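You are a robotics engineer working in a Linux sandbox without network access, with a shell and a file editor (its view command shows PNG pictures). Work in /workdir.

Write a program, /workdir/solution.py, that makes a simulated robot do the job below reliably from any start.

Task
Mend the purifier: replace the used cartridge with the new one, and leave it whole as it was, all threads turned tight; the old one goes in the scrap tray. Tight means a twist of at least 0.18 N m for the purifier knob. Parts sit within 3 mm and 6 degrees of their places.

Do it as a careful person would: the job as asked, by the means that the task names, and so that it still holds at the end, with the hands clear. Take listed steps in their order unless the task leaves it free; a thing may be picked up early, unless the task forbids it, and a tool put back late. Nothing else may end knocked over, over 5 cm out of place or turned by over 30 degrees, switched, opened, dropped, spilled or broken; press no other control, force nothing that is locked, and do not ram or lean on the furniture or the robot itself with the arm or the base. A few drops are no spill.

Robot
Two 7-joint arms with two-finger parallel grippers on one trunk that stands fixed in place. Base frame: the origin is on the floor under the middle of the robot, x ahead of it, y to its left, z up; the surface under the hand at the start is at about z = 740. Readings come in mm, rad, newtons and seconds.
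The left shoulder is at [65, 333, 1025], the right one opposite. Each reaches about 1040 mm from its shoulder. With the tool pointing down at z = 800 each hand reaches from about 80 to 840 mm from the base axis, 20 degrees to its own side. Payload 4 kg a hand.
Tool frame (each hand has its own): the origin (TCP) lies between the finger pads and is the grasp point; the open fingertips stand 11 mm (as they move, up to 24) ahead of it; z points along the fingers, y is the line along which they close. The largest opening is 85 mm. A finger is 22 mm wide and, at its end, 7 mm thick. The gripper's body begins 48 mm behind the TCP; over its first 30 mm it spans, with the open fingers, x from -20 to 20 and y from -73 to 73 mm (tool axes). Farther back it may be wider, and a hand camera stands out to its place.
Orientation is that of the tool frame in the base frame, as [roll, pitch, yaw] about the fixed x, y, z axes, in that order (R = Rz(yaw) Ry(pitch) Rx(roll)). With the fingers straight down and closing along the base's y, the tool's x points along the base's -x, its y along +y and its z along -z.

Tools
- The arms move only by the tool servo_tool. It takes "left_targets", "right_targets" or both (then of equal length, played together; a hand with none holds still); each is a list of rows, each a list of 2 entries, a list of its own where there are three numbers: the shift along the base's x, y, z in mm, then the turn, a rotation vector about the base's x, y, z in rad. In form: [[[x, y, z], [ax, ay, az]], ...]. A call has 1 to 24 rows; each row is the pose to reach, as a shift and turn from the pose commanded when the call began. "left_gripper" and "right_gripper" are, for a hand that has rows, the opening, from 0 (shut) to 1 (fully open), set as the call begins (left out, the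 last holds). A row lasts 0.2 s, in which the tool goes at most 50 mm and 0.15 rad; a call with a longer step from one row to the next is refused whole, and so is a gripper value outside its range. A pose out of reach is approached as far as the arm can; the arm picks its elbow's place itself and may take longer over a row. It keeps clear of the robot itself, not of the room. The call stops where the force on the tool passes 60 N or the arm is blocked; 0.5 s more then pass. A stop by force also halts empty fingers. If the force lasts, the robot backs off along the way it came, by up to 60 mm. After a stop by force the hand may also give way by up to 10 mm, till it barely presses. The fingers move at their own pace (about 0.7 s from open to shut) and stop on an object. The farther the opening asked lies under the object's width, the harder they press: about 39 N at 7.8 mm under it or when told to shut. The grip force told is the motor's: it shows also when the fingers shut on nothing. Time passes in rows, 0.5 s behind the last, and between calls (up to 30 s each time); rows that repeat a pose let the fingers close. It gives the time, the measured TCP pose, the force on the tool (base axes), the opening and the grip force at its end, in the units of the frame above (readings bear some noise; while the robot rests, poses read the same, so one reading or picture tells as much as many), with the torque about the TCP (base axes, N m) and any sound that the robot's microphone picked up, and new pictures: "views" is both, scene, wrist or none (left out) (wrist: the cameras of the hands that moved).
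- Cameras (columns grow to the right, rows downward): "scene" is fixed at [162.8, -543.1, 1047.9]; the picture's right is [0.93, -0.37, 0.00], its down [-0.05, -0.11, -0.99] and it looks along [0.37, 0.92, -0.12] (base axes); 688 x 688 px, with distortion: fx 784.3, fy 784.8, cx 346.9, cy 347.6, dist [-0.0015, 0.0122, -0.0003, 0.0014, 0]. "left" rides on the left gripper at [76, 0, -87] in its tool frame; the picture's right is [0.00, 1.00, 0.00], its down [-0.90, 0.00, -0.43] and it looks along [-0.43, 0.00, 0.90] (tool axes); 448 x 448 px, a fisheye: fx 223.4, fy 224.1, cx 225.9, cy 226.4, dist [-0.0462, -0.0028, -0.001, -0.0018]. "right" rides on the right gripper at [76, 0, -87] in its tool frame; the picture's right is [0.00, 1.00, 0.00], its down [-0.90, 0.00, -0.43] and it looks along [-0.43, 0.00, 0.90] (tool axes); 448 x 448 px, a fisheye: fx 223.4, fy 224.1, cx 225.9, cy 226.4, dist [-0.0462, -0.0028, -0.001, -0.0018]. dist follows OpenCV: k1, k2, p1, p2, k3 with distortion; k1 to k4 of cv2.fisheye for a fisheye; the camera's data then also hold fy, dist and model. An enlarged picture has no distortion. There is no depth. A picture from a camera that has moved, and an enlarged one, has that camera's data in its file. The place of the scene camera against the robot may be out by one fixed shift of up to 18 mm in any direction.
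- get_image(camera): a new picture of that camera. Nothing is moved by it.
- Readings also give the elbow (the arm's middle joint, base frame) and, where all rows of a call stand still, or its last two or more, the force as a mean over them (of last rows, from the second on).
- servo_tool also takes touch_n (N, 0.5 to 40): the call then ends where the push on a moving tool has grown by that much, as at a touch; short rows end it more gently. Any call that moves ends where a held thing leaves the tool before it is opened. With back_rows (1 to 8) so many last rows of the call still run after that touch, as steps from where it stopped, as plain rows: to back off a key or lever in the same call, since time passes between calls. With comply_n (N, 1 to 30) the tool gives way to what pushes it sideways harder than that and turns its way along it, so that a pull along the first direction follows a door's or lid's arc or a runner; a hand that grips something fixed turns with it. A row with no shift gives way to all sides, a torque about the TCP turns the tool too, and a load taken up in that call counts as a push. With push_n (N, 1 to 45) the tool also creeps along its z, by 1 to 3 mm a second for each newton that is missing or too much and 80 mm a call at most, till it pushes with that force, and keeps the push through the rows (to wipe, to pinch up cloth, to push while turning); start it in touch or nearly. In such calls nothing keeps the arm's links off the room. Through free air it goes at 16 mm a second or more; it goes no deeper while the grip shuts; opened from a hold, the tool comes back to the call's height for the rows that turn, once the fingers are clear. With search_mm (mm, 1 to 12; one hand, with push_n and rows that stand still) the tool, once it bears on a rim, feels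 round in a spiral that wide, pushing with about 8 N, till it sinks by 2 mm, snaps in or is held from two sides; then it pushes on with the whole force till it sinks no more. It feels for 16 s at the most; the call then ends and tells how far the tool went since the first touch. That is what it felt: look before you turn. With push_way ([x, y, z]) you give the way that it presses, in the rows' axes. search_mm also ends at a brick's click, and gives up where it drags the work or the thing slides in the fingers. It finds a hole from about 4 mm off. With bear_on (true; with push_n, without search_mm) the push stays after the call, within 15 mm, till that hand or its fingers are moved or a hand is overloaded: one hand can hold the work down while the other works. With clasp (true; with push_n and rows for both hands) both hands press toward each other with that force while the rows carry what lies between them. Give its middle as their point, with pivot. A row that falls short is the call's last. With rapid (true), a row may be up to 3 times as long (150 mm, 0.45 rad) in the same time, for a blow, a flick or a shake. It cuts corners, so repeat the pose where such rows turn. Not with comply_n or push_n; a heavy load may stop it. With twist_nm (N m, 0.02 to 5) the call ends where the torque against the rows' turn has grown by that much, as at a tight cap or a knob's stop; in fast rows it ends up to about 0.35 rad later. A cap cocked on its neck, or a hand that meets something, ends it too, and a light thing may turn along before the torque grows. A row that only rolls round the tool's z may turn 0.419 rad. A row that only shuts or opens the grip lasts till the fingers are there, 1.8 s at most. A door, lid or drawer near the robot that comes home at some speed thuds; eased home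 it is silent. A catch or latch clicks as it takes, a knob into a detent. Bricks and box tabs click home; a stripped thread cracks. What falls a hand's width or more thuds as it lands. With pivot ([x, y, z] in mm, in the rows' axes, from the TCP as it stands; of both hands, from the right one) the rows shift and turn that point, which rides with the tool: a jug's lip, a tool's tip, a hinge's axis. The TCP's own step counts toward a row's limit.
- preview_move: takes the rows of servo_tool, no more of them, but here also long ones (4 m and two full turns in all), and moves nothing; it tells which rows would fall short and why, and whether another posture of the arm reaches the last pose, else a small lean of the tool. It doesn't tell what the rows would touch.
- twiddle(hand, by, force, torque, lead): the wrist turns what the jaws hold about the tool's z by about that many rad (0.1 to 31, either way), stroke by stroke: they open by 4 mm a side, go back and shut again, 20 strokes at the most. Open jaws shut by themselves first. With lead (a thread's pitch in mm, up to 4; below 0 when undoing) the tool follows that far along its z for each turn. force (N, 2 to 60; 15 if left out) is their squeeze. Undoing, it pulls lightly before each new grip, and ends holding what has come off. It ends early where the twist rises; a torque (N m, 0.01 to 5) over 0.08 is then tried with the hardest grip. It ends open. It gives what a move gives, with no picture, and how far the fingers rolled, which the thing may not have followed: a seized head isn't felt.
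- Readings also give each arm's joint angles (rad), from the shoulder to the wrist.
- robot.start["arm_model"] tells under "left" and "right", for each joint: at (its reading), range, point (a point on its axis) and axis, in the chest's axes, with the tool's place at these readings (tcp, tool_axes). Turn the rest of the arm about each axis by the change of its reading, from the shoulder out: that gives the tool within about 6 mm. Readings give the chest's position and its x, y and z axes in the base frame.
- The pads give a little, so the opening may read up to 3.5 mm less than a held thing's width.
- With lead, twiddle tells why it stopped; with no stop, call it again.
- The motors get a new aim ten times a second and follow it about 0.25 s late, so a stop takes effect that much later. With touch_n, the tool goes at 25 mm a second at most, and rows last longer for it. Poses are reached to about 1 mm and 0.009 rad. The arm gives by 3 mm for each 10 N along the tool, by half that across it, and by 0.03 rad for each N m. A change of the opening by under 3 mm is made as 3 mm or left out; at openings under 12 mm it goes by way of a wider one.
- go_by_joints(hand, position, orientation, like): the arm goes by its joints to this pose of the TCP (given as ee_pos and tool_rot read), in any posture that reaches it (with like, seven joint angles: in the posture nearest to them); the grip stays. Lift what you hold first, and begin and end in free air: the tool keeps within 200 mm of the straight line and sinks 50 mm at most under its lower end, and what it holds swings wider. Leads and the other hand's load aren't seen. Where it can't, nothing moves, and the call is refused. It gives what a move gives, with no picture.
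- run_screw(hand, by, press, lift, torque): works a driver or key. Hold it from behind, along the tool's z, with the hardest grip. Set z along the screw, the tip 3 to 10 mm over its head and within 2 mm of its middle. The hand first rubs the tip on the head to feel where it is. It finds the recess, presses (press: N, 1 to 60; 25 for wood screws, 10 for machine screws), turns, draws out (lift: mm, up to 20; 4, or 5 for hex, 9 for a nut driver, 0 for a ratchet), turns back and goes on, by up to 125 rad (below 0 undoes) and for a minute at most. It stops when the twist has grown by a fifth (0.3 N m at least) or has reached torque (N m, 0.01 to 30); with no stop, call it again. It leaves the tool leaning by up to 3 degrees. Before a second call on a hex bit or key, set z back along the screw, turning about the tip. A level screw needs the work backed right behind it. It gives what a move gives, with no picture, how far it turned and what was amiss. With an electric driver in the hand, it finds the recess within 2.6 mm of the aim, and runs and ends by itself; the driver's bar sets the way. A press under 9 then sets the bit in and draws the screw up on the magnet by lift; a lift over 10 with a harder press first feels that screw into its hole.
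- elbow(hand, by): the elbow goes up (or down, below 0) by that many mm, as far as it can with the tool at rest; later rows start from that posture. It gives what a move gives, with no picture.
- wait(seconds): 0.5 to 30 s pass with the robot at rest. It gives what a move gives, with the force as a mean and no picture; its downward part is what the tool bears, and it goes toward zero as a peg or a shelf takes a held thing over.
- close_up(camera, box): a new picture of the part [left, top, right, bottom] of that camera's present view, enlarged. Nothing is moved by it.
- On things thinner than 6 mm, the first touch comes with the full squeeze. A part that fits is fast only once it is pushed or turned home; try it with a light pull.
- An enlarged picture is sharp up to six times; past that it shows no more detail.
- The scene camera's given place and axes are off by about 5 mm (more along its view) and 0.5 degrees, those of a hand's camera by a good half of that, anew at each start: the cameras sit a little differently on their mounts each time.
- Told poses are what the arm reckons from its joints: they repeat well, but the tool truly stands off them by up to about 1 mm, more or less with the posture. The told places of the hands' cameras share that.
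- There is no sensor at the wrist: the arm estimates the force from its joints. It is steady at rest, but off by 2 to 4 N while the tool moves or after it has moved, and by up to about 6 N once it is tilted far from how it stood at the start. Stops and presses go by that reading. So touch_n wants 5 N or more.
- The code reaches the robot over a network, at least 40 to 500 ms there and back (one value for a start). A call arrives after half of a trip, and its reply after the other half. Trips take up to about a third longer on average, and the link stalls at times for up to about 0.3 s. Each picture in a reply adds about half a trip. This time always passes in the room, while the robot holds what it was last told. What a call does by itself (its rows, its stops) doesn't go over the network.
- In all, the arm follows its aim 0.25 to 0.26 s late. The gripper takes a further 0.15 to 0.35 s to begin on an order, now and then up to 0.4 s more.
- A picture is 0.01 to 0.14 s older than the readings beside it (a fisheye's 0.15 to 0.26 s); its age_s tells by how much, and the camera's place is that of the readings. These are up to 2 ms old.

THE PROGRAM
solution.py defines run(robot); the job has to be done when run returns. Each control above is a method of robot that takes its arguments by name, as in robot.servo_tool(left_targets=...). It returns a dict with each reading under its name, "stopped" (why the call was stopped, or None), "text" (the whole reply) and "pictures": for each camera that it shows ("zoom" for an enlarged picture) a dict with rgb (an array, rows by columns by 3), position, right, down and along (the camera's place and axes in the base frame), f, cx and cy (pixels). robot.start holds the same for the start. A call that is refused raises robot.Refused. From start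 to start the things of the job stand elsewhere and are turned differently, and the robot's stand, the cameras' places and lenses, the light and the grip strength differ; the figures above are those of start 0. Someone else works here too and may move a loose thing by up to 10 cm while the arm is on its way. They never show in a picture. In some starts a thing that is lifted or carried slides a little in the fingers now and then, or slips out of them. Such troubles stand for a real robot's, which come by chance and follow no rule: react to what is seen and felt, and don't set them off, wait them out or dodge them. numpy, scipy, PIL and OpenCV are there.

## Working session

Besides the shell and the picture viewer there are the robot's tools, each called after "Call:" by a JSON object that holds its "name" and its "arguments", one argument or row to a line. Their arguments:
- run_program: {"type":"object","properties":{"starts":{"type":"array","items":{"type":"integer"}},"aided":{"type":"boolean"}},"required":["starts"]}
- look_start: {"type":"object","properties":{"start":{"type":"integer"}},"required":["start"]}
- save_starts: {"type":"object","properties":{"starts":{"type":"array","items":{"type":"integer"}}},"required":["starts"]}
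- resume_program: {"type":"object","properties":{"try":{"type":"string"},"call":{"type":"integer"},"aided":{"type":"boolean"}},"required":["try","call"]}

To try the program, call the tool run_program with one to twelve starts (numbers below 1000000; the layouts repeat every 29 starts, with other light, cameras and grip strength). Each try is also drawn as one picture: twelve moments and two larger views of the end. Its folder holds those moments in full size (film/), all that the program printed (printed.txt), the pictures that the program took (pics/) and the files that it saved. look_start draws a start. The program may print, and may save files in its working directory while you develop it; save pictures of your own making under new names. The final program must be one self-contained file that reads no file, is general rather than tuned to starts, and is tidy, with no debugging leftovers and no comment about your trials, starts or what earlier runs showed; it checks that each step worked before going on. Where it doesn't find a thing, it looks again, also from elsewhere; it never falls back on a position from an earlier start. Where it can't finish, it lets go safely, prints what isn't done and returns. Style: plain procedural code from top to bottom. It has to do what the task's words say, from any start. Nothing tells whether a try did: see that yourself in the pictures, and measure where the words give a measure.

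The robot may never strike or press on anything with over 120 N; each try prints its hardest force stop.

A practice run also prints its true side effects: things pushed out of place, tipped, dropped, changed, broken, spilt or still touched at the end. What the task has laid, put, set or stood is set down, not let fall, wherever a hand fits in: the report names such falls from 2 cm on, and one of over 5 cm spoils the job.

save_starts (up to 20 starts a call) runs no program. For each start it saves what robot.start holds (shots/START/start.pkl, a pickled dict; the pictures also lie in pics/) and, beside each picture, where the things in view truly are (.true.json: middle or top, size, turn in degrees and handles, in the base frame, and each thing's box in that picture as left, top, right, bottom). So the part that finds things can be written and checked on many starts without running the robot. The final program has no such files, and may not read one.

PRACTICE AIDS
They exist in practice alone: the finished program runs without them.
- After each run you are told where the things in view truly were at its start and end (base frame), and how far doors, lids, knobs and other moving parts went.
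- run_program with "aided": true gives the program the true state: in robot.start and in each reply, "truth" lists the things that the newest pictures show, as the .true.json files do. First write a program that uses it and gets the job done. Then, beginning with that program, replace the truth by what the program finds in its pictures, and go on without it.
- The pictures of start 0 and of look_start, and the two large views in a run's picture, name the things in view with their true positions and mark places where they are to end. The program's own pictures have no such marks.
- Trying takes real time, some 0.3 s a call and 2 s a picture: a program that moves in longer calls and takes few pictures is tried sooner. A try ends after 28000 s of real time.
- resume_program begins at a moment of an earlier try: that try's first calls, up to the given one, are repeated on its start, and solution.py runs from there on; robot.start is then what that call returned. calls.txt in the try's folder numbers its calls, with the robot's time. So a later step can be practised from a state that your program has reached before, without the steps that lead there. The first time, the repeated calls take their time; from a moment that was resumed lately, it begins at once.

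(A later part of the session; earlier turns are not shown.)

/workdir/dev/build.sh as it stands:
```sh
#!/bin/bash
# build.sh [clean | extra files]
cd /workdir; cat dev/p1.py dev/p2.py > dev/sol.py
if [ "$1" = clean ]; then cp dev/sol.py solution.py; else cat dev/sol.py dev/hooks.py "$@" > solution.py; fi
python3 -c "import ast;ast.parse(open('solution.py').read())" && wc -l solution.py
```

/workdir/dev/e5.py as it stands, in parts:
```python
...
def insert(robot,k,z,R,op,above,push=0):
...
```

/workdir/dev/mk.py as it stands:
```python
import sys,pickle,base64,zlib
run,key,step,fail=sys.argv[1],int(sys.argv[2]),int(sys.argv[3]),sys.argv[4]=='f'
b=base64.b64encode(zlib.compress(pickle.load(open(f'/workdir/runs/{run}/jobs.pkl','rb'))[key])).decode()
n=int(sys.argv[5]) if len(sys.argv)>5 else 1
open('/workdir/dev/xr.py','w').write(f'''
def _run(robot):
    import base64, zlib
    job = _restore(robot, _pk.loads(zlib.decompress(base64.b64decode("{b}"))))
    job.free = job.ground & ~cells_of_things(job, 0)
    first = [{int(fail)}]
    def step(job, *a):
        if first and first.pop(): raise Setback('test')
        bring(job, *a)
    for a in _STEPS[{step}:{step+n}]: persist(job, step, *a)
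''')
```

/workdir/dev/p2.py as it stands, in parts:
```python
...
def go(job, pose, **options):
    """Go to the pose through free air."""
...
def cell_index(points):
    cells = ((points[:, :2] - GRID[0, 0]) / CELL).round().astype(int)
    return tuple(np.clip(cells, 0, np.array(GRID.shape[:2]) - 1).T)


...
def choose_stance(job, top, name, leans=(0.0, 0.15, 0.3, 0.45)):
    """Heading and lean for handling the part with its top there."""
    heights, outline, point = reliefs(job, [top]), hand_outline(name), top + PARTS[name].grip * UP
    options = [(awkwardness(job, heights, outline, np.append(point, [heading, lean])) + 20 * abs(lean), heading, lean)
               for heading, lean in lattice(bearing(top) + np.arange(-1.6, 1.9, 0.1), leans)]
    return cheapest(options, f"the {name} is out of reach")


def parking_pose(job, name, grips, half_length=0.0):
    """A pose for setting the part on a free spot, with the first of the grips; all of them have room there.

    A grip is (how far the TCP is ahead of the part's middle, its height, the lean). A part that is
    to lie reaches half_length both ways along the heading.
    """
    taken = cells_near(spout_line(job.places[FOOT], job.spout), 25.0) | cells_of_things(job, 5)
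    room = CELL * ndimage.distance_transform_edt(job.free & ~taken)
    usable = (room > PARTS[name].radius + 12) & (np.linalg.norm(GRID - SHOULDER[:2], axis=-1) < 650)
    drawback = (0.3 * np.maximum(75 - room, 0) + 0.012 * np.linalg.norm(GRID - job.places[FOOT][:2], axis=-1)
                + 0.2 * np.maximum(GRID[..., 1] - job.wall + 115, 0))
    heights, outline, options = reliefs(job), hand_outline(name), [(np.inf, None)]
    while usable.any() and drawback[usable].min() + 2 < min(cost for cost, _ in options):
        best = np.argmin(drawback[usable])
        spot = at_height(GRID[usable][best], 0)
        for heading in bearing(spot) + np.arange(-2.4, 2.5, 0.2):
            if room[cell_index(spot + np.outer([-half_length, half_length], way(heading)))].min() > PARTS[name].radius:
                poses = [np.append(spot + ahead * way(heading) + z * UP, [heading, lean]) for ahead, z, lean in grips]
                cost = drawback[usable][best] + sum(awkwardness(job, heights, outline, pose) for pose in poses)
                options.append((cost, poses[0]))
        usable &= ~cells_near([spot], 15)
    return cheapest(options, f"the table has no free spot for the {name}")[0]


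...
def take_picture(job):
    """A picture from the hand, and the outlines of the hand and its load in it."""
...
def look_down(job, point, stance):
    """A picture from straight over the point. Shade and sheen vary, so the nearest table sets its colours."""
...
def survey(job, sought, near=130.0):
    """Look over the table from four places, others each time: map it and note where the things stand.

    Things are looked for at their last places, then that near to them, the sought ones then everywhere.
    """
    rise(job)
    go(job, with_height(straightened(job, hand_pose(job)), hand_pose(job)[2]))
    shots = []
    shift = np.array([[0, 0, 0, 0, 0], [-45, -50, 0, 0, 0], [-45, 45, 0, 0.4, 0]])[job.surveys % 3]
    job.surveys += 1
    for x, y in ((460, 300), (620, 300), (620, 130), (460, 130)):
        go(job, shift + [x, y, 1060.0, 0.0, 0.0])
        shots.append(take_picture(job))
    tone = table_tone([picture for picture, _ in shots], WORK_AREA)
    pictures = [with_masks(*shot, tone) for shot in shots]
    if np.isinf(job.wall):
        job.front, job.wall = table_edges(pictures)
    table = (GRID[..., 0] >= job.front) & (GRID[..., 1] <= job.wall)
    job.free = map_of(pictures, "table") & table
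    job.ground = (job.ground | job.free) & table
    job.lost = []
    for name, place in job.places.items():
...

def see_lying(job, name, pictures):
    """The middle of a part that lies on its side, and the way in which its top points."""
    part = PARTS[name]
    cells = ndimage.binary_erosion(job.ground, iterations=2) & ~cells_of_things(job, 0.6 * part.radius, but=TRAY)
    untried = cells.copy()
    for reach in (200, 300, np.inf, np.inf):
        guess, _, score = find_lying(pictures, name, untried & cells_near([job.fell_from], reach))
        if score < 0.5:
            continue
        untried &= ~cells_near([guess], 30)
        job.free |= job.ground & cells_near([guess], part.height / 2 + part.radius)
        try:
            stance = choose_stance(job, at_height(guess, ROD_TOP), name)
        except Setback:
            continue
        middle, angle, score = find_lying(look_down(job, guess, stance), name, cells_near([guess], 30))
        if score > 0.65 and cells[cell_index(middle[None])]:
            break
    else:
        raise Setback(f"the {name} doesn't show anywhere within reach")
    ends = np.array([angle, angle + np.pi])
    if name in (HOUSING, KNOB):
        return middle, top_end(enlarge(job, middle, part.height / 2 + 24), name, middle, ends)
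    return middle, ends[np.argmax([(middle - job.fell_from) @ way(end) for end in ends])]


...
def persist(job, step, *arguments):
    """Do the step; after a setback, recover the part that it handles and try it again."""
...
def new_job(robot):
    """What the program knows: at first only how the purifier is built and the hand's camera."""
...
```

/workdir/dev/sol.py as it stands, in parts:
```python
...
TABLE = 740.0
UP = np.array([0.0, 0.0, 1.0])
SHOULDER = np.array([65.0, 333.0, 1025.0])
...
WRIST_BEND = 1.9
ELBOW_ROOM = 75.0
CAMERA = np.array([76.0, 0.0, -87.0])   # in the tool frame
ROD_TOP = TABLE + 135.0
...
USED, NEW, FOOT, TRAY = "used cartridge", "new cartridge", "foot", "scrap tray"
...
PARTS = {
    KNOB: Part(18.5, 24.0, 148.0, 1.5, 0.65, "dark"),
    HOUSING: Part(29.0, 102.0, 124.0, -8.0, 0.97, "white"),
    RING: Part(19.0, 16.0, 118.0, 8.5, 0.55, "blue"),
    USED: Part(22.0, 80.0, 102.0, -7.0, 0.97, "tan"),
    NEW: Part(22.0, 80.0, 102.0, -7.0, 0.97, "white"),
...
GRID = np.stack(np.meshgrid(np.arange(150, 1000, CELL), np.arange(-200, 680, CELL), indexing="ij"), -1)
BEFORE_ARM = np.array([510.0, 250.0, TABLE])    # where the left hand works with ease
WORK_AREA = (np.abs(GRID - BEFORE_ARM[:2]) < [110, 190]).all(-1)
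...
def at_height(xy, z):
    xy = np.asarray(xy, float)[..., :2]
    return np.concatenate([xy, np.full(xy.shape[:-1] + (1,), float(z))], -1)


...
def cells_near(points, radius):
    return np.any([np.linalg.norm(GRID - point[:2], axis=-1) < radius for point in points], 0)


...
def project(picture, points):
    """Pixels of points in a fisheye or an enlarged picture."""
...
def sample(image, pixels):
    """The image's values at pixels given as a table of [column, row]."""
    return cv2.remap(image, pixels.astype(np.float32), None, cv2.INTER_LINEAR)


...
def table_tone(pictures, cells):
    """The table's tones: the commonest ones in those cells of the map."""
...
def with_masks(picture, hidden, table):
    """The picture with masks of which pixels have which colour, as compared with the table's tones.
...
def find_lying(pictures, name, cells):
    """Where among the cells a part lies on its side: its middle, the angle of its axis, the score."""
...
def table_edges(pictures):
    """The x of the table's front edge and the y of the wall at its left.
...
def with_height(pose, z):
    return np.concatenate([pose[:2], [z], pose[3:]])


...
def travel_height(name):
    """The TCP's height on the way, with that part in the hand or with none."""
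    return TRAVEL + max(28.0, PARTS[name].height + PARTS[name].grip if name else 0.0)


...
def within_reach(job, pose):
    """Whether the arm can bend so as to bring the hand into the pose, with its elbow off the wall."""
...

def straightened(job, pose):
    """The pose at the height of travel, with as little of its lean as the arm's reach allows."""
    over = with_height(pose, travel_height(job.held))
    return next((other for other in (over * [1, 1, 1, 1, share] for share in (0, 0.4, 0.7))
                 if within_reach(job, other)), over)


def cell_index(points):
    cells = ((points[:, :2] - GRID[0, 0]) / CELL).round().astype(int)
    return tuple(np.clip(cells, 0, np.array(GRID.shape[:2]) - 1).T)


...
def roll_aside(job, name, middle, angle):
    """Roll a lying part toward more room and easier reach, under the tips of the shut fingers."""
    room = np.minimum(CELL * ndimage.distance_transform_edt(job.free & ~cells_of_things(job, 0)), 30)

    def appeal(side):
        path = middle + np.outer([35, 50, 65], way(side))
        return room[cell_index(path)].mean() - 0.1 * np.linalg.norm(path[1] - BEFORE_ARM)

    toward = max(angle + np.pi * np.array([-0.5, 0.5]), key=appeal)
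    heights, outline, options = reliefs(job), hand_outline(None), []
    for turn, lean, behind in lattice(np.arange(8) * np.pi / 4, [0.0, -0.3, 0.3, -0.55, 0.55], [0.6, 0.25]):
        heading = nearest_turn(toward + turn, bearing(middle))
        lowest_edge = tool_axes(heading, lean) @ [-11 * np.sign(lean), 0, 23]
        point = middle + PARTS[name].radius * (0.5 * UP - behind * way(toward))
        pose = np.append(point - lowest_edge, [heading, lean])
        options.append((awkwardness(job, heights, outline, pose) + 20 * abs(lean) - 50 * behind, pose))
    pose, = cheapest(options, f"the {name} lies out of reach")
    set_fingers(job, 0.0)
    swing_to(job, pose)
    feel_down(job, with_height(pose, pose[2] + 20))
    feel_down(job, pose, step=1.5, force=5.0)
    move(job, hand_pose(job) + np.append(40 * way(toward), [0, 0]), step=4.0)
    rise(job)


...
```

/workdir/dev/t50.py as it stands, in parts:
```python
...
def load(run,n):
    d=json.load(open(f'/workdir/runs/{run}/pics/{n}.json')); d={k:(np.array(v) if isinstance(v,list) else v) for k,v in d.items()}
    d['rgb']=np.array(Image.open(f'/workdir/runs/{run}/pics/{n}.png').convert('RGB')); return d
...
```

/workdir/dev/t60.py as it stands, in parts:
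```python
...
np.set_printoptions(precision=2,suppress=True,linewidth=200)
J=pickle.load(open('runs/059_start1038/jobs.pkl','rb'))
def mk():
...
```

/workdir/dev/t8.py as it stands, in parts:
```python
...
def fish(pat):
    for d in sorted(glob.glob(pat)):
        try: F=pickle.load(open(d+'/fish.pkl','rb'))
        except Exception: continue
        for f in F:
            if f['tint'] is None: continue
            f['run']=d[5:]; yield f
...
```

```bash
cd /workdir; cp dev/p1.py dev/p1.bak059; cp dev/p2.py dev/p2.bak059
python3 - <<'EOF'
s=open('dev/p2.py').read()
old=s[s.index('def straightened(job, pose):'):s.index('def cell_index')]
new='''def straightened(job, pose):
    """The pose at the height of travel and off the wall, with as little of its lean as the arm's reach allows."""
    over = with_height(pose, travel_height(job.held))
    over[1] = min(over[1], job.wall - WALL_ROOM)
    return next((other for other in (over * [1, 1, 1, 1, share] for share in (0, 0.4, 0.7))
                 if within_reach(job, other)), over)


'''
s=s.replace(old,new)
s=s.replace("[0.0, -0.3, 0.3, -0.55, 0.55], [0.6, 0.25])","[0.0, -0.3, 0.3, -0.55, 0.55, -0.85, 0.85], [0.6, 0.25])")
open('dev/p2.py','w').write(s)
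s=open('dev/p1.py').read()
s=s.replace("ELBOW_ROOM = 75.0\n","ELBOW_ROOM, WALL_ROOM = 75.0, 115.0       # the elbow and the upright hand are clear this far from the wall\n")
open('dev/p1.py','w').write(s)
EOF
sed -i 's/ys=\[520,500,482,460,430,380,300,220,60,20\]; xs=.*/ys=[520,510,500,482,460,430]; xs=[680,620,480,420,370,330]/' dev/t60.py
cat dev/p1.py dev/p2.py > dev/sol.py; time python3 dev/t60.py
```

```text
{'foot': array([377.47, 148.95, 762.  ]), 'new cartridge': array([533.94, 332.34, 820.  ]), 'scrap tray': array([521.84, 445.95, 770.  ])} 312.0 541.0
knob
     520    510    500    482    460    430   
680  -rrrr  -rrrr    .      .      .      .   
620  -rrrr  -rrrr  -rrrr  vrrrr  vrrrr  vmrrr 
480  -rrrr    .      .      .      .      .   
420  -rrrr  -rrrr  -rrrr  vrrrm  vrrrm  vmmrr 
370  -rrrr  -rrrr  -rrrr  -rrmm  vrmmm  vmmmm 
330  -rrrr  -rrrr  -rrrr  -rrmm  vrrmm  vmmmm 
real	0m49.289s
user	1m34.529s
sys	0m0.632s
```

```bash
cd /workdir; for f in runs/0[3-5]*/log.txt; do python3 - "$f" <<'EOF'
import sys,re
f=sys.argv[1]; L=open(f).read().split('\n')
wall=None; seen=False
for i,l in enumerate(L):
    m=re.search(r'front ([\d.]+) wall ([\d.]+)',l)
    if m: front,wall=float(m[1]),float(m[2])
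    if 'go raised' in l and 'slipped' in l:
        name=re.search(r'the (.*) slipped',l)[1]
        p=re.search(r'\[([\d.]+), ([\d.]+), ([\d.]+)\]',L[i-1])
        for l2 in L[i:]:
            m=re.search(r"LYING %s.*'centre': \[([-\d.]+), ([-\d.]+), ([\d.]+)\].*'tilt': (\d+)"%name,l2)
            if m: print(f[5:-8],name,'from',p and p.groups(),'to',m.groups(),'front',front if wall else None,'wall',wall); break
EOF
done
```

```text
040_start30 new cartridge from ('563.8', '280.5', '936.7') to ('568.0', '209.0', '762.0', '90') front 312.0 wall 493.0
044_start112 knob from ('413.6', '249.9', '925.4') to ('479.0', '258.0', '758.0', '90') front 315.0 wall 559.0
044_start112 knob from ('413.4', '250.0', '924.9') to ('479.0', '258.0', '758.0', '90') front 315.0 wall 559.0
048_start211 new cartridge from ('708.0', '234.1', '935.5') to ('743.0', '331.0', '762.0', '90') front 402.0 wall 484.0
058_start230 seal ring from ('468.6', '397.6', '924.7') to ('545.0', '518.0', '759.0', '90') front 396.0 wall 601.0
058_start230 seal ring from ('462.4', '391.1', '925.4') to ('545.0', '518.0', '759.0', '90') front 396.0 wall 601.0
058_start230 knob from ('500.9', '184.6', '925.9') to ('542.0', '223.0', '752.0', '180') front 396.0 wall 601.0
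059_start1010 knob from ('341.6', '197.5', '925.0') to ('396.0', '261.0', '758.0', '90') front 318.0 wall 484.0
059_start1038 knob from ('383.8', '292.8', '925.1') to ('325.0', '482.0', '758.0', '90') front 312.0 wall 541.0
059_start211 knob from ('474.8', '113.7', '925.7') to ('478.0', '206.0', '758.0', '90') front 402.0 wall 484.0
```

```bash
cd /workdir; python3 - <<'EOF'
s=open('dev/p2.py').read()
old=s[s.index("        try:\n            stance = choose_stance(job, at_height(guess, ROD_TOP), name)"):s.index("        if score > 0.65 and cells[")]
new='''        middle, angle, score = find_lying(look_near(job, name, guess) or pictures, name, cells_near([guess], 30))
'''
s=s.replace(old,new)
s=s.replace('''def see_lying(job, name, pictures):''','''def look_near(job, name, point):
    """A picture from over the point or, if the arm doesn't get there, from a little nearer by; else None."""
    for spot in point + np.outer([0.0, 0.2, 0.4], BEFORE_ARM - point):
        with suppress(Setback):
            return look_down(job, spot, choose_stance(job, at_height(spot, ROD_TOP), name))


def see_lying(job, name, pictures):''')
s=s.replace('''        middle, angle, score = find_lying(look_near(job, name, guess) or pictures, name, cells_near([guess], 30))
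        if score > 0.65 and cells[cell_index(middle[None])]:
            break
''','''        closer = look_near(job, name, guess)
        if closer:
            middle, angle, score = find_lying(closer, name, cells_near([guess], 30))
            if score > 0.65 and cells[cell_index(middle[None])]:
                break
''')
open('dev/p2.py','w').write(s)
import pickle
print(list(pickle.load(open('runs/059_start1038/jobs.pkl','rb'))))
EOF
sed -n '/^def look_near/,/^def swing_to/p' dev/p2.py; cat dev/x49.py | cut -c1-200; sed -n 44,50p runs/059_start1038/calls.txt
```

```text
[28, 42]
def look_near(job, name, point):
    """A picture from over the point or, if the arm doesn't get there, from a little nearer by; else None."""
    for spot in point + np.outer([0.0, 0.2, 0.4], BEFORE_ARM - point):
        with suppress(Setback):
            return look_down(job, spot, choose_stance(job, at_height(spot, ROD_TOP), name))


def see_lying(job, name, pictures):
    """The middle of a part that lies on its side, and the way in which its top points."""
    part = PARTS[name]
    cells = ndimage.binary_erosion(job.ground, iterations=2) & ~cells_of_things(job, 0.6 * part.radius, but=TRAY)
    untried = cells.copy()
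    for reach in (200, 300, np.inf, np.inf):
        guess, _, score = find_lying(pictures, name, untried & cells_near([job.fell_from], reach))
        if score < 0.5:
            continue
        untried &= ~cells_near([guess], 30)
        job.free |= job.ground & cells_near([guess], part.height / 2 + part.radius)
        closer = look_near(job, name, guess)
        if closer:
            middle, angle, score = find_lying(closer, name, cells_near([guess], 30))
            if score > 0.65 and cells[cell_index(middle[None])]:
                break
    else:
        raise Setback(f"the {name} doesn't show anywhere within reach")
    ends = np.array([angle, angle + np.pi])
    if name in (HOUSING, KNOB):
        return middle, top_end(enlarge(job, middle, part.height / 2 + 24), name, middle, ends)
    return middle, ends[np.argmax([(middle - job.fell_from) @ way(end) for end in ends])]


def swing_to(job, pose):

def _run(robot):
    job = _restore(robot, dict(places={FOOT: np.array([564., 72, 762]), TRAY: np.array([518., 348, 770]), USED: np.array([518., 350, 824]), KNOB: np.array([614., 211, 764])},
        built=[NEW, RING], fell_from=np.array([485., 180, 800]), surveys=0))
    def step(job, *a):
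        recover(job, HOUSING)
    for i in range(2):
        try: step(job); break
        except Setback as e: print('Setback', e)
44 290.4 s servo_tool
45 293.4 s servo_tool
46 293.7 s get_image
47 295.4 s servo_tool
48 297.4 s servo_tool
49 298.7 s servo_tool
50 300.4 s servo_tool
```

```bash
cd /workdir; python3 dev/mk.py 059_start1038 42 0 f 1; dev/build.sh dev/xr.py; cut -c1-160 dev/xr.py
```

```text
1328 solution.py

def _run(robot):
    import base64, zlib
    job = _restore(robot, _pk.loads(zlib.decompress(base64.b64decode("eJzt201om3UAx/FkS9p1bKM7bLq5Q1EmPe1NEUGh0YKgYUUHwg5qycvTPmVpEp7nyWbVQUG7rvD4Avtv4sGxw06ieN
    job.free = job.ground & ~cells_of_things(job, 0)
    first = [1]
    def step(job, *a):
        if first and first.pop(): raise Setback('test')
        bring(job, *a)
    for a in _STEPS[0:1]: persist(job, step, *a)
```

Call:
{"name": "resume_program", "arguments": {
  "try": "059_start1038",
  "call": 47,
  "aided": true
}}

```text
start 1038: the program ran to its end; ended at 767 s after 255 calls; force stops 0; side effects: none; picture: runs/060_start1038/film.png
truly, at the start (base frame, mm): purifier foot middle [380.0, 131.0, 808.0], turned -141.0 degrees; new cartridge middle [530.0, 332.0, 780.0], turned -96.0 degrees; purifier housing middle [377.0, 149.0, 813.0], turned -141.0 degrees; purifier knob middle [377.0, 149.0, 876.0], turned -141.0 degrees; scrap tray top [516.0, 445.0, 744.0], turned -79.0 degrees; scrap tray middle [516.0, 445.0, 755.0], turned -79.0 degrees; water basin middle [397.0, -65.0, 760.0], turned -90.0 degrees; noodle strainer middle [569.0, -65.0, 761.0], turned -90.0 degrees; battery middle [507.0, -160.0, 765.0], turned -90.0 degrees; water pump middle [347.0, -195.0, 766.0], turned -90.0 degrees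; battery cover middle [442.0, -195.0, 755.0], turned -90.0 degrees; battery middle [507.0, -230.0, 765.0], turned -90.0 degrees; dipping cup middle [582.0, -168.0, 762.0], turned -90.0 degrees
truly, at the end (base frame, mm): purifier foot middle [380.0, 131.0, 808.0], turned -141.0 degrees; new cartridge middle [530.0, 332.0, 780.0], turned -96.0 degrees; purifier housing middle [377.0, 149.0, 813.0], turned -141.0 degrees; purifier knob middle [438.0, 297.0, 752.0], turned -92.0 degrees; scrap tray top [516.0, 445.0, 744.0], turned -79.0 degrees; scrap tray middle [516.0, 445.0, 755.0], turned -79.0 degrees; leaflet middle [731.0, 248.0, 873.0], turned -88.0 degrees; battery cover middle [442.0, -195.0, 755.0], turned -90.0 degrees; water pump middle [347.0, -195.0, 766.0], turned -90.0 degrees; battery middle [507.0, -230.0, 765.0], turned -90.0 degrees; battery middle [507.0, -160.0, 765.0], turned -90.0 degrees; pump spout middle [578.0, -237.0, 753.0], turned 80.0 degrees; water basin middle [397.0, -65.0, 760.0], turned -90.0 degrees; dipping cup middle [582.0, -168.0, 762.0], turned -90.0 degrees
Setback: test
Setback: the knob won't stand up
no arm contact
```

```bash
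cd /workdir; grep -n -E "LYING|raised|SHIFT|TOP|PARK|TOUCH|BROUGHT" runs/060_start1038/log.txt | cut -c1-260 | sed "s/'name': 'purifier knob', //; s/'size': \[37.0, 37.0, 24.0\], //"
```

```text
12: 12  309.1 choose_stance raised Setback the knob is out of reach
16: 14  312.2 locate raised Setback the knob doesn't show where it was
17: 14  312.2 LYING knob [331.62 484.74 758.5 ] 25 0.84 {'centre': [325.0, 482.0, 758.0], 'yaw': 128.0, 'tilt': 90, 'foot_top_z': [738.0, 779.0]}
18: 14  312.2 choose_stance raised Setback the knob is out of reach
21: 16  316.3 LYING knob [327.39 485.02 758.5 ] 37 1.04 {'centre': [325.0, 482.0, 758.0], 'yaw': 128.0, 'tilt': 90, 'foot_top_z': [738.0, 779.0]}
22: 17  316.3 TOP toward 217
51: 44  363.9 locate raised Setback the knob doesn't show where it was
55: 46  368.2 locate raised Setback the knob doesn't show where it was
56: 46  368.2 LYING knob [357.05 449.79 758.5 ] 40 0.80 {'centre': [352.0, 447.0, 758.0], 'yaw': 127.0, 'tilt': 90, 'foot_top_z': [732.0, 784.0]}
59: 48  372.5 LYING knob [353.01 449.9  758.5 ] 30 0.96 {'centre': [352.0, 447.0, 758.0], 'yaw': 127.0, 'tilt': 90, 'foot_top_z': [732.0, 784.0]}
60: 49  372.5 TOP toward 210
66: 55  390.9     servo 15 {'touch_n': 5.0} [349.0, 457.4, 797.1] [-3.14, 0.551, -1.035] F [-0.8, 0.0, 0.7] Tz -0.07 w 0.0 25.7 j [0.532, 0.771, 0.721, 2.133, 0.026, 0.634, 1.105] el [319.0, 185.1, 1322.9] ['stopped in row 14 (left hand): TOUCH']
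67: 56  392.3     servo 4 {'touch_n': 5.0} [348.8, 457.2, 797.0] [-3.138, 0.552, -1.039] F [-0.6, -1.6, -0.3] Tz -0.11 w 0.0 26.3 j [0.534, 0.771, 0.721, 2.135, 0.028, 0.63, 1.105] el [319.0, 185.1, 1322.9] ['stopped in row 3 (left hand): TOUCH']
88: 76  417.8 locate raised Setback the knob doesn't show where it was
92: 78  421.3 locate raised Setback the knob doesn't show where it was
93: 78  421.3 LYING knob [382.91 408.9  758.5 ] 33 0.91 {'centre': [378.0, 407.0, 758.0], 'yaw': 126.0, 'tilt': 90, 'foot_top_z': [734.0, 783.0]}
96: 80  425.1 LYING knob [379.32 408.72 758.5 ] 33 0.98 {'centre': [378.0, 407.0, 758.0], 'yaw': 126.0, 'tilt': 90, 'foot_top_z': [734.0, 783.0]}
97: 81  425.1 TOP toward 213
98: 81  425.1 PARK knob [519.   214.   766.5   -0.46   0.  ]
112: 95  466.5     servo 11 {'touch_n': 7.0} [519.4, 213.6, 767.1] [-3.137, -0.002, -0.454] F [0.3, -0.8, 2.4] Tz 0.1 w 36.8 31.0 j [0.637, 0.826, 0.611, 1.775, -0.656, 0.752, 0.771] el [314.1, 150.0, 1307.9] ['stopped in row 9 (left hand): TOUCH']
113: 96  468.0     servo 5 {'touch_n': 7.0} [519.4, 214.4, 766.8] [3.14, -0.006, -0.454] F [-0.2, -0.3, 2.6] Tz 0.07 w 36.8 31.0 j [0.623, 0.822, 0.6, 1.777, -0.658, 0.75, 0.782] el [316.1, 154.0, 1309.1] ['stopped in row 4 (left hand): TOUCH']
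116: 98  472.3 SHIFTED knob [379.32 408.72 766.5    0.58   0.  ] [519.   214.   766.5   -0.46   0.  ]
135:116  490.7 locate raised Setback the knob doesn't show where it was
139:118  493.9 locate raised Setback the knob doesn't show where it was
140:118  493.9 LYING knob [525.6  227.04 758.5 ] -25 0.86 {'centre': [522.0, 226.0, 758.0], 'yaw': 64.0, 'tilt': 90, 'foot_top_z': [736.0, 781.0]}
143:120  497.1 LYING knob [525.03 227.73 758.5 ] -22 1.04 {'centre': [522.0, 226.0, 758.0], 'yaw': 64.0, 'tilt': 90, 'foot_top_z': [736.0, 781.0]}
144:121  497.1 TOP toward 158
145:121  497.1 PARK knob [399.   295.   766.    -0.51  -0.45]
159:135  538.3     servo 12 {'touch_n': 7.0} [398.8, 294.2, 774.1] [3.141, 0.454, -0.517] F [-0.9, -1.0, 2.1] Tz -0.08 w 35.5 31.3 j [0.642, 0.888, 0.67, 1.803, -0.361, 1.051, 0.705] el [327.2, 137.9, 1287.0] ['stopped in row 8 (left hand): TOUCH']
160:136  539.6     servo 7 {'touch_n': 7.0} [399.0, 294.1, 774.1] [3.141, 0.452, -0.518] F [-1.5, -1.7, 1.7] Tz -0.16 w 35.5 31.0 j [0.642, 0.887, 0.668, 1.803, -0.36, 1.049, 0.703] el [326.8, 139.1, 1287.0] ['stopped in row 3 (left hand): TOUCH']
163:138  543.9 SHIFTED knob [519.45 229.94 766.5   -0.38   0.57] [399.   295.   766.    -0.51  -0.45]
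182:156  563.4 locate raised Setback the knob doesn't show where it was
186:158  567.8 locate raised Setback the knob doesn't show where it was
187:158  567.8 LYING knob [378.19 306.42 758.5 ] -41 0.96 {'centre': [377.0, 306.0, 758.0], 'yaw': 61.0, 'tilt': 90, 'foot_top_z': [736.0, 781.0]}
190:160  572.6 LYING knob [379.17 307.74 758.5 ] -32 1.04 {'centre': [377.0, 306.0, 758.0], 'yaw': 61.0, 'tilt': 90, 'foot_top_z': [736.0, 781.0]}
191:161  572.6 TOP toward 148
192:161  572.6 PARK knob [567.   130.   766.5    1.62  -0.5 ]
206:175  625.0     servo 11 {'touch_n': 7.0} [566.3, 129.5, 766.5] [-3.136, 0.499, 1.62] F [-0.3, -0.6, 0.5] Tz 0.2 w 35.5 31.9 j [0.616, 1.051, 0.89, 1.677, -1.41, 1.274, -0.747] el [364.7, 124.0, 1230.1] ['stopped in row 10 (left hand): TOUCH']
207:176  626.4     servo 4 {'touch_n': 7.0} [566.5, 129.7, 766.5] [-3.138, 0.501, 1.616] F [-0.9, 0.2, 0.1] Tz 0.24 w 35.5 31.8 j [0.613, 1.049, 0.885, 1.679, -1.41, 1.271, -0.744] el [365.1, 125.1, 1230.0] ['stopped in row 3 (left hand): TOUCH']
210:178  630.6 SHIFTED knob [379.17 307.74 766.5   -0.56  -0.5 ] [567.   130.   766.5    1.62  -0.5 ]
230:197  653.1 locate raised Setback the knob doesn't show where it was
234:199  656.4 locate raised Setback the knob doesn't show where it was
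235:199  656.4 LYING knob [569.03 136.31 758.5 ] -84 0.92 {'centre': [566.0, 130.0, 758.0], 'yaw': -177.0, 'tilt': 90, 'foot_top_z': [735.0, 780.0]}
238:201  659.9 LYING knob [566.32 132.23 758.5 ] -83 1.04 {'centre': [566.0, 130.0, 758.0], 'yaw': -177.0, 'tilt': 90, 'foot_top_z': [735.0, 780.0]}
239:202  659.9 TOP toward -83
240:202  659.9 PARK knob [558.   190.   766.    -0.48   0.57]
254:216  703.2     servo 11 {'touch_n': 7.0} [558.5, 190.3, 768.1] [3.142, -0.567, -0.48] F [-2.0, 0.0, 1.1] Tz 0.27 w 35.5 31.3 j [0.468, 0.771, 0.407, 2.18, -2.257, 0.531, 2.44] el [326.0, 201.9, 1325.1] ['stopped in row 10 (left hand): TOUCH']
255:217  704.6     servo 5 {'touch_n': 7.0} [558.0, 190.0, 768.1] [3.142, -0.567, -0.482] F [-0.8, -1.1, 1.1] Tz 0.26 w 35.5 31.5 j [0.471, 0.771, 0.412, 2.18, -2.255, 0.534, 2.438] el [325.9, 200.9, 1325.0] ['stopped in row 3 (left hand): TOUCH']
258:219  708.9 SHIFTED knob [567.08 126.27 766.5   -1.44  -0.45] [558.   190.   766.    -0.48   0.57]
284:241  742.6 PARK knob [438.   298.   765.5   -0.49   0.  ]
292:249  759.2     servo 10 {'touch_n': 7.0} [438.1, 297.4, 765.6] [-3.14, -0.012, -0.494] F [-0.1, 0.1, 2.1] Tz 0.2 w 36.8 31.8 j [0.482, 0.691, 0.565, 2.11, -0.745, 0.534, 1.134] el [303.1, 210.0, 1347.0] ['stopped in row 7 (left hand): TOUCH']
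293:250  760.7     servo 7 {'touch_n': 7.0} [437.9, 297.3, 765.6] [-3.14, -0.012, -0.494] F [-0.6, 0.0, 1.6] Tz 0.19 w 36.8 31.2 j [0.48, 0.691, 0.564, 2.11, -0.744, 0.534, 1.133] el [303.0, 211.0, 1347.1] ['stopped in row 4 (left hand): TOUCH']
301:255  766.4 BROUGHT knob None {'knob': (array([438., 297., 764.]), 0, -92.0), 'foot': (array([380., 131., 875.]), 0, -141.0)}
```

View /workdir/runs/060_start1038/film.png

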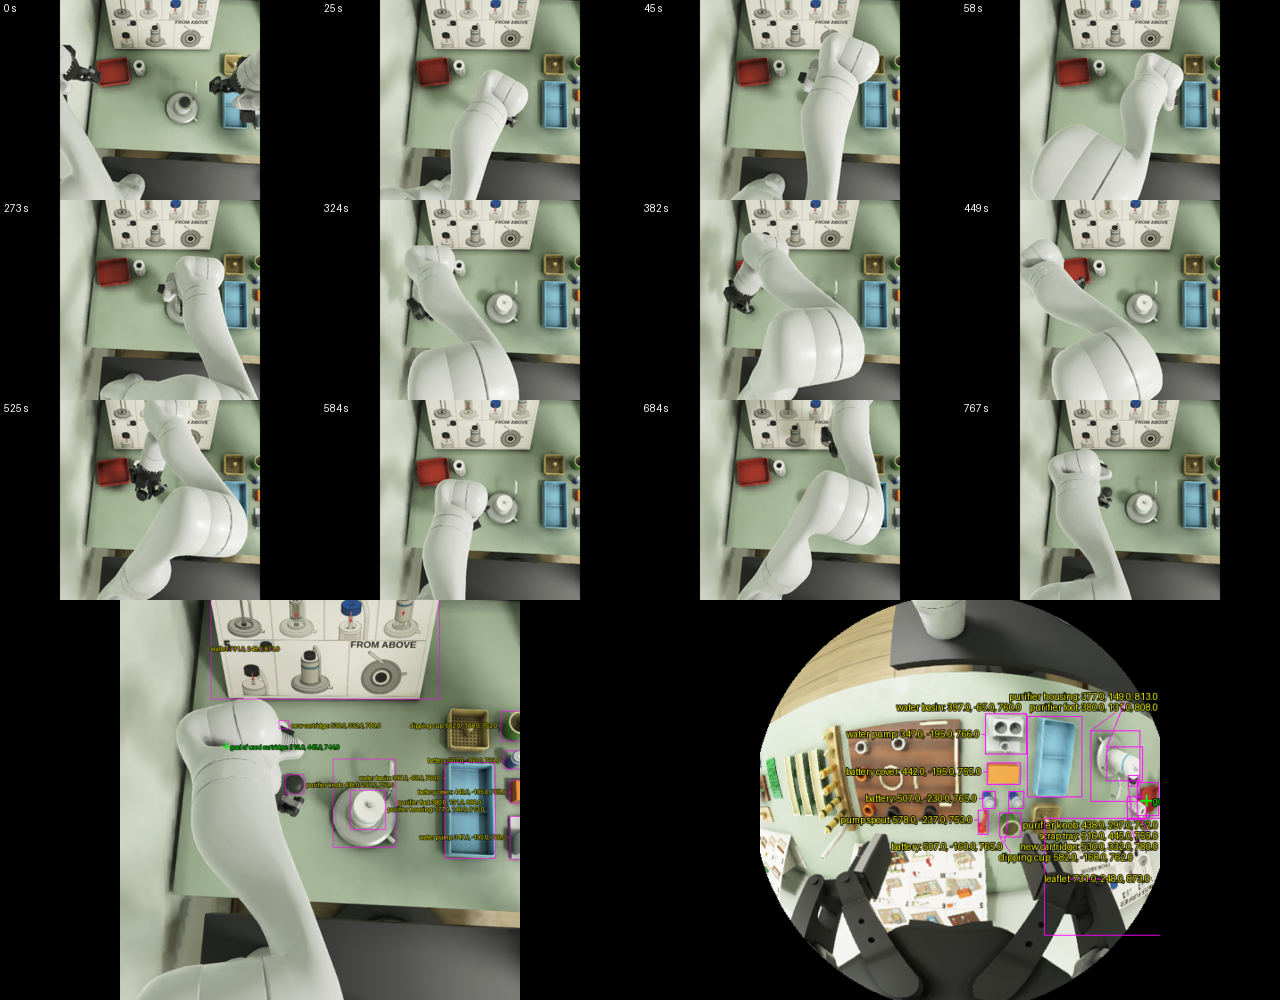

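```bash
cd /workdir; cat > dev/t61.py <<'EOF'
import sys,pickle,numpy as np,cv2
sys.path.insert(0,'dev')
from sol import *
out=[]
for run in sys.argv[1:]:
    F=pickle.load(open(f'runs/{run}/fish.pkl','rb'))[:4]
    shots=[f['shot'] for f in F]
    tone=table_tone([p for p,_ in shots],WORK_AREA); pics=[with_masks(*s,tone) for s in shots]
    G=np.stack(np.meshgrid(np.arange(50,1000,3.),np.arange(-200,680,3.),indexing='ij'),-1)
    row=[]
    for p in (pics[0],pics[3]):
        px=project(p,at_height(G,TABLE)); im=sample(p['rgb'],px)*(0.45+0.55*sample(p['masks']['seen'],px))[...,None]
        im=im.astype(np.uint8).copy()
        for x in range(100,1000,100): im[int((x-50)/3),::4]=(255,0,0)
        f,w=table_edges(pics); im[int((f-50)/3),:]=(0,0,255); im[:,int((w+200)/3)]=(0,0,255)
        row.append(im[::-1,::-1])
    out.append(np.hstack(row)); print(run,f,w)
while len(out)%2: out.append(out[-1]*0)
cv2.imwrite('dev/a.png',np.vstack([np.hstack(out[i:i+2]) for i in range(0,len(out),2)])[...,::-1])
EOF
python3 dev/t61.py 059_start1038 059_start1010 059_start211 059_start1049 059_start1003 059_start219; grep -h -o -m1 "front [0-9.]* wall [0-9.]*" runs/0[3-5]*/log.txt | awk '{print $2}' | sort -n | uniq -c | tr '\n' ' '
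```

```text
059_start1038 312.0 541.0
059_start1010 318.0 484.0
059_start211 402.0 484.0
059_start1049 348.0 490.0
059_start1003 351.0 493.0
059_start219 351.0 493.0
      1 297.0       2 309.0       7 312.0       8 315.0       1 316.5       8 318.0       5 345.0       3 348.0       9 351.0       1 354.0       2 393.0       4 396.0       1 399.0       5 402.0 
```

View /workdir/dev/a.png

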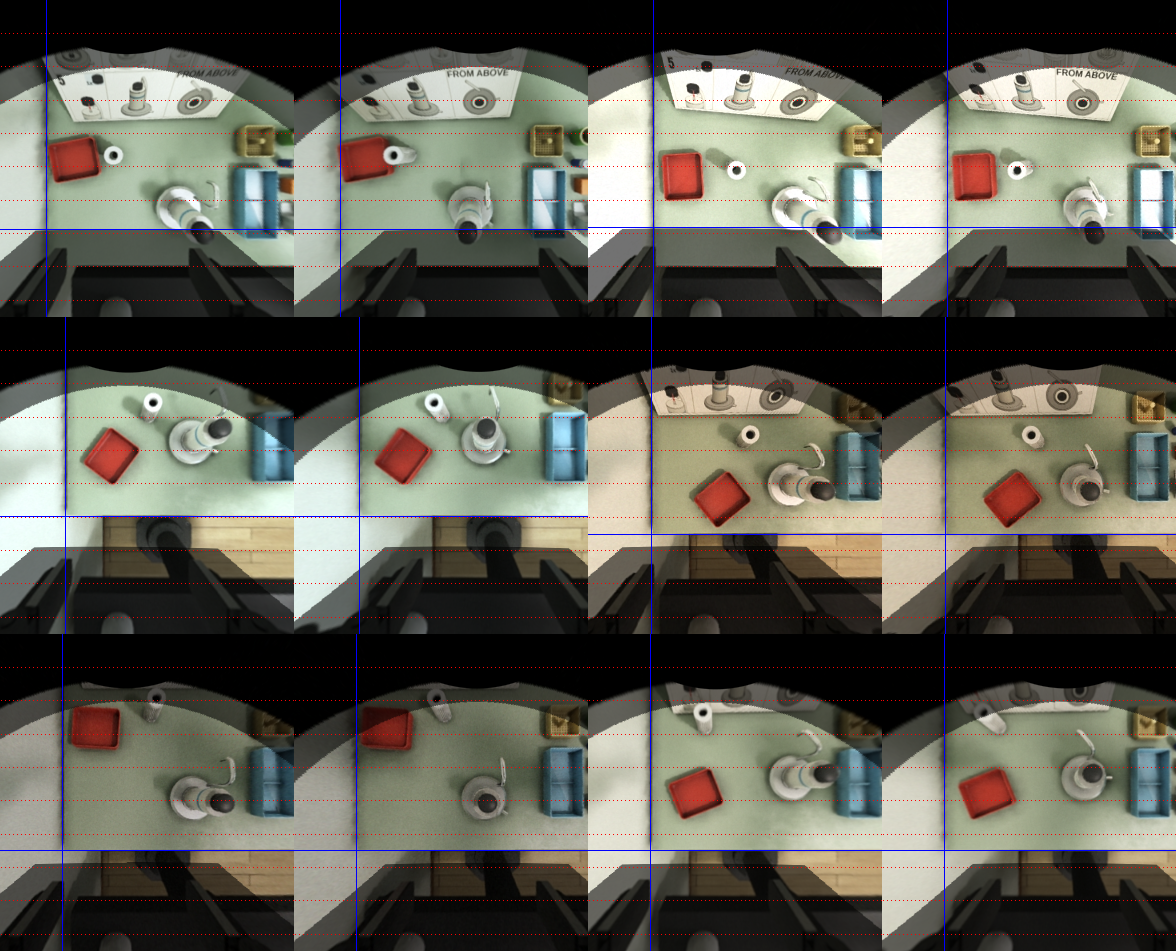

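```bash
cd /workdir; python3 - <<'EOF'
s=open('dev/p2.py').read()
s=s.replace('''    for x, y in ((460, 300), (620, 300), (620, 130), (460, 130)):
        go(job, shift + [x, y, 1060.0, 0.0, 0.0])
        shots.append(take_picture(job))
''','''    for x, y in ((350, 300), (460, 300), (620, 300), (620, 130), (460, 130), (350, 130)):
        if x > job.front + 30:
            go(job, shift + [x, y, 1060.0, 0.0, 0.0])
            shots.append(take_picture(job))
''')
s=s.replace("Look over the table from four places, others each time:","Look over the table from several places, others each time:")
s=s.replace('''    usable = (room > PARTS[name].radius + 12) & (np.linalg.norm(GRID - SHOULDER[:2], axis=-1) < 650)
    drawback = (0.3 * np.maximum(75 - room, 0) + 0.012 * np.linalg.norm(GRID - job.places[FOOT][:2], axis=-1)
                + 0.2 * np.maximum(GRID[..., 1] - job.wall + 115, 0))
''','''    from_shoulder = np.linalg.norm(GRID - SHOULDER[:2], axis=-1)
    usable = (room > PARTS[name].radius + 12) & (from_shoulder < 650)
    drawback = (0.3 * np.maximum(75 - room, 0) + 0.012 * np.linalg.norm(GRID - job.places[FOOT][:2], axis=-1)
                + 0.2 * np.maximum(GRID[..., 1] - job.wall + WALL_ROOM, 0) + 0.3 * np.maximum(320 - from_shoulder, 0))
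''')
open('dev/p2.py','w').write(s)
EOF
cat > dev/x61.py <<'EOF'

def _run(robot):
    job = new_job(robot)
    persist(job, get_ready)
    job.places = {name: BEFORE_ARM + PARTS[name].height * UP for name in (FOOT, NEW, TRAY)}
    survey(job, job.places, near=350.0)
    print(job.lost, job.front, job.wall)
    if job.front < 300:
        survey(job, []); survey(job, []); print(job.lost)
EOF
dev/build.sh dev/x61.py; grep -h -m1 -o "front [0-9.]* wall [0-9.]*" /dev/null; for f in runs/0[3-5]*/log.txt; do s=${f%/log.txt}; n=${s##*start}; echo "$((n%29)) $(grep -m1 -o 'front [0-9.]* wall [0-9.]*' $f)"; done | grep front | sort -n | awk '{a[$1]=$3"/"$5} END{for(k=0;k<29;k++) printf "%d:%s  ",k,a[k]}'
```

```text
1329 solution.py
0:  1:312.0/493.0  2:  3:  4:  5:348.0/490.0  6:  7:351.0/609.25  8:402.0/484.0  9:318.0/544.0  10:351.0/490.0  11:396.0/610.0  12:  13:  14:399.0/586.0  15:316.5/490.0  16:351.0/496.0  17:351.0/517.0  18:396.0/547.0  19:315.0/496.0  20:315.0/490.0  21:345.0/604.0  22:354.0/493.0  23:315.0/544.0  24:318.0/484.0  25:315.0/559.0  26:315.0/493.0  27:402.0/604.0  28:297.0/601.0  
```

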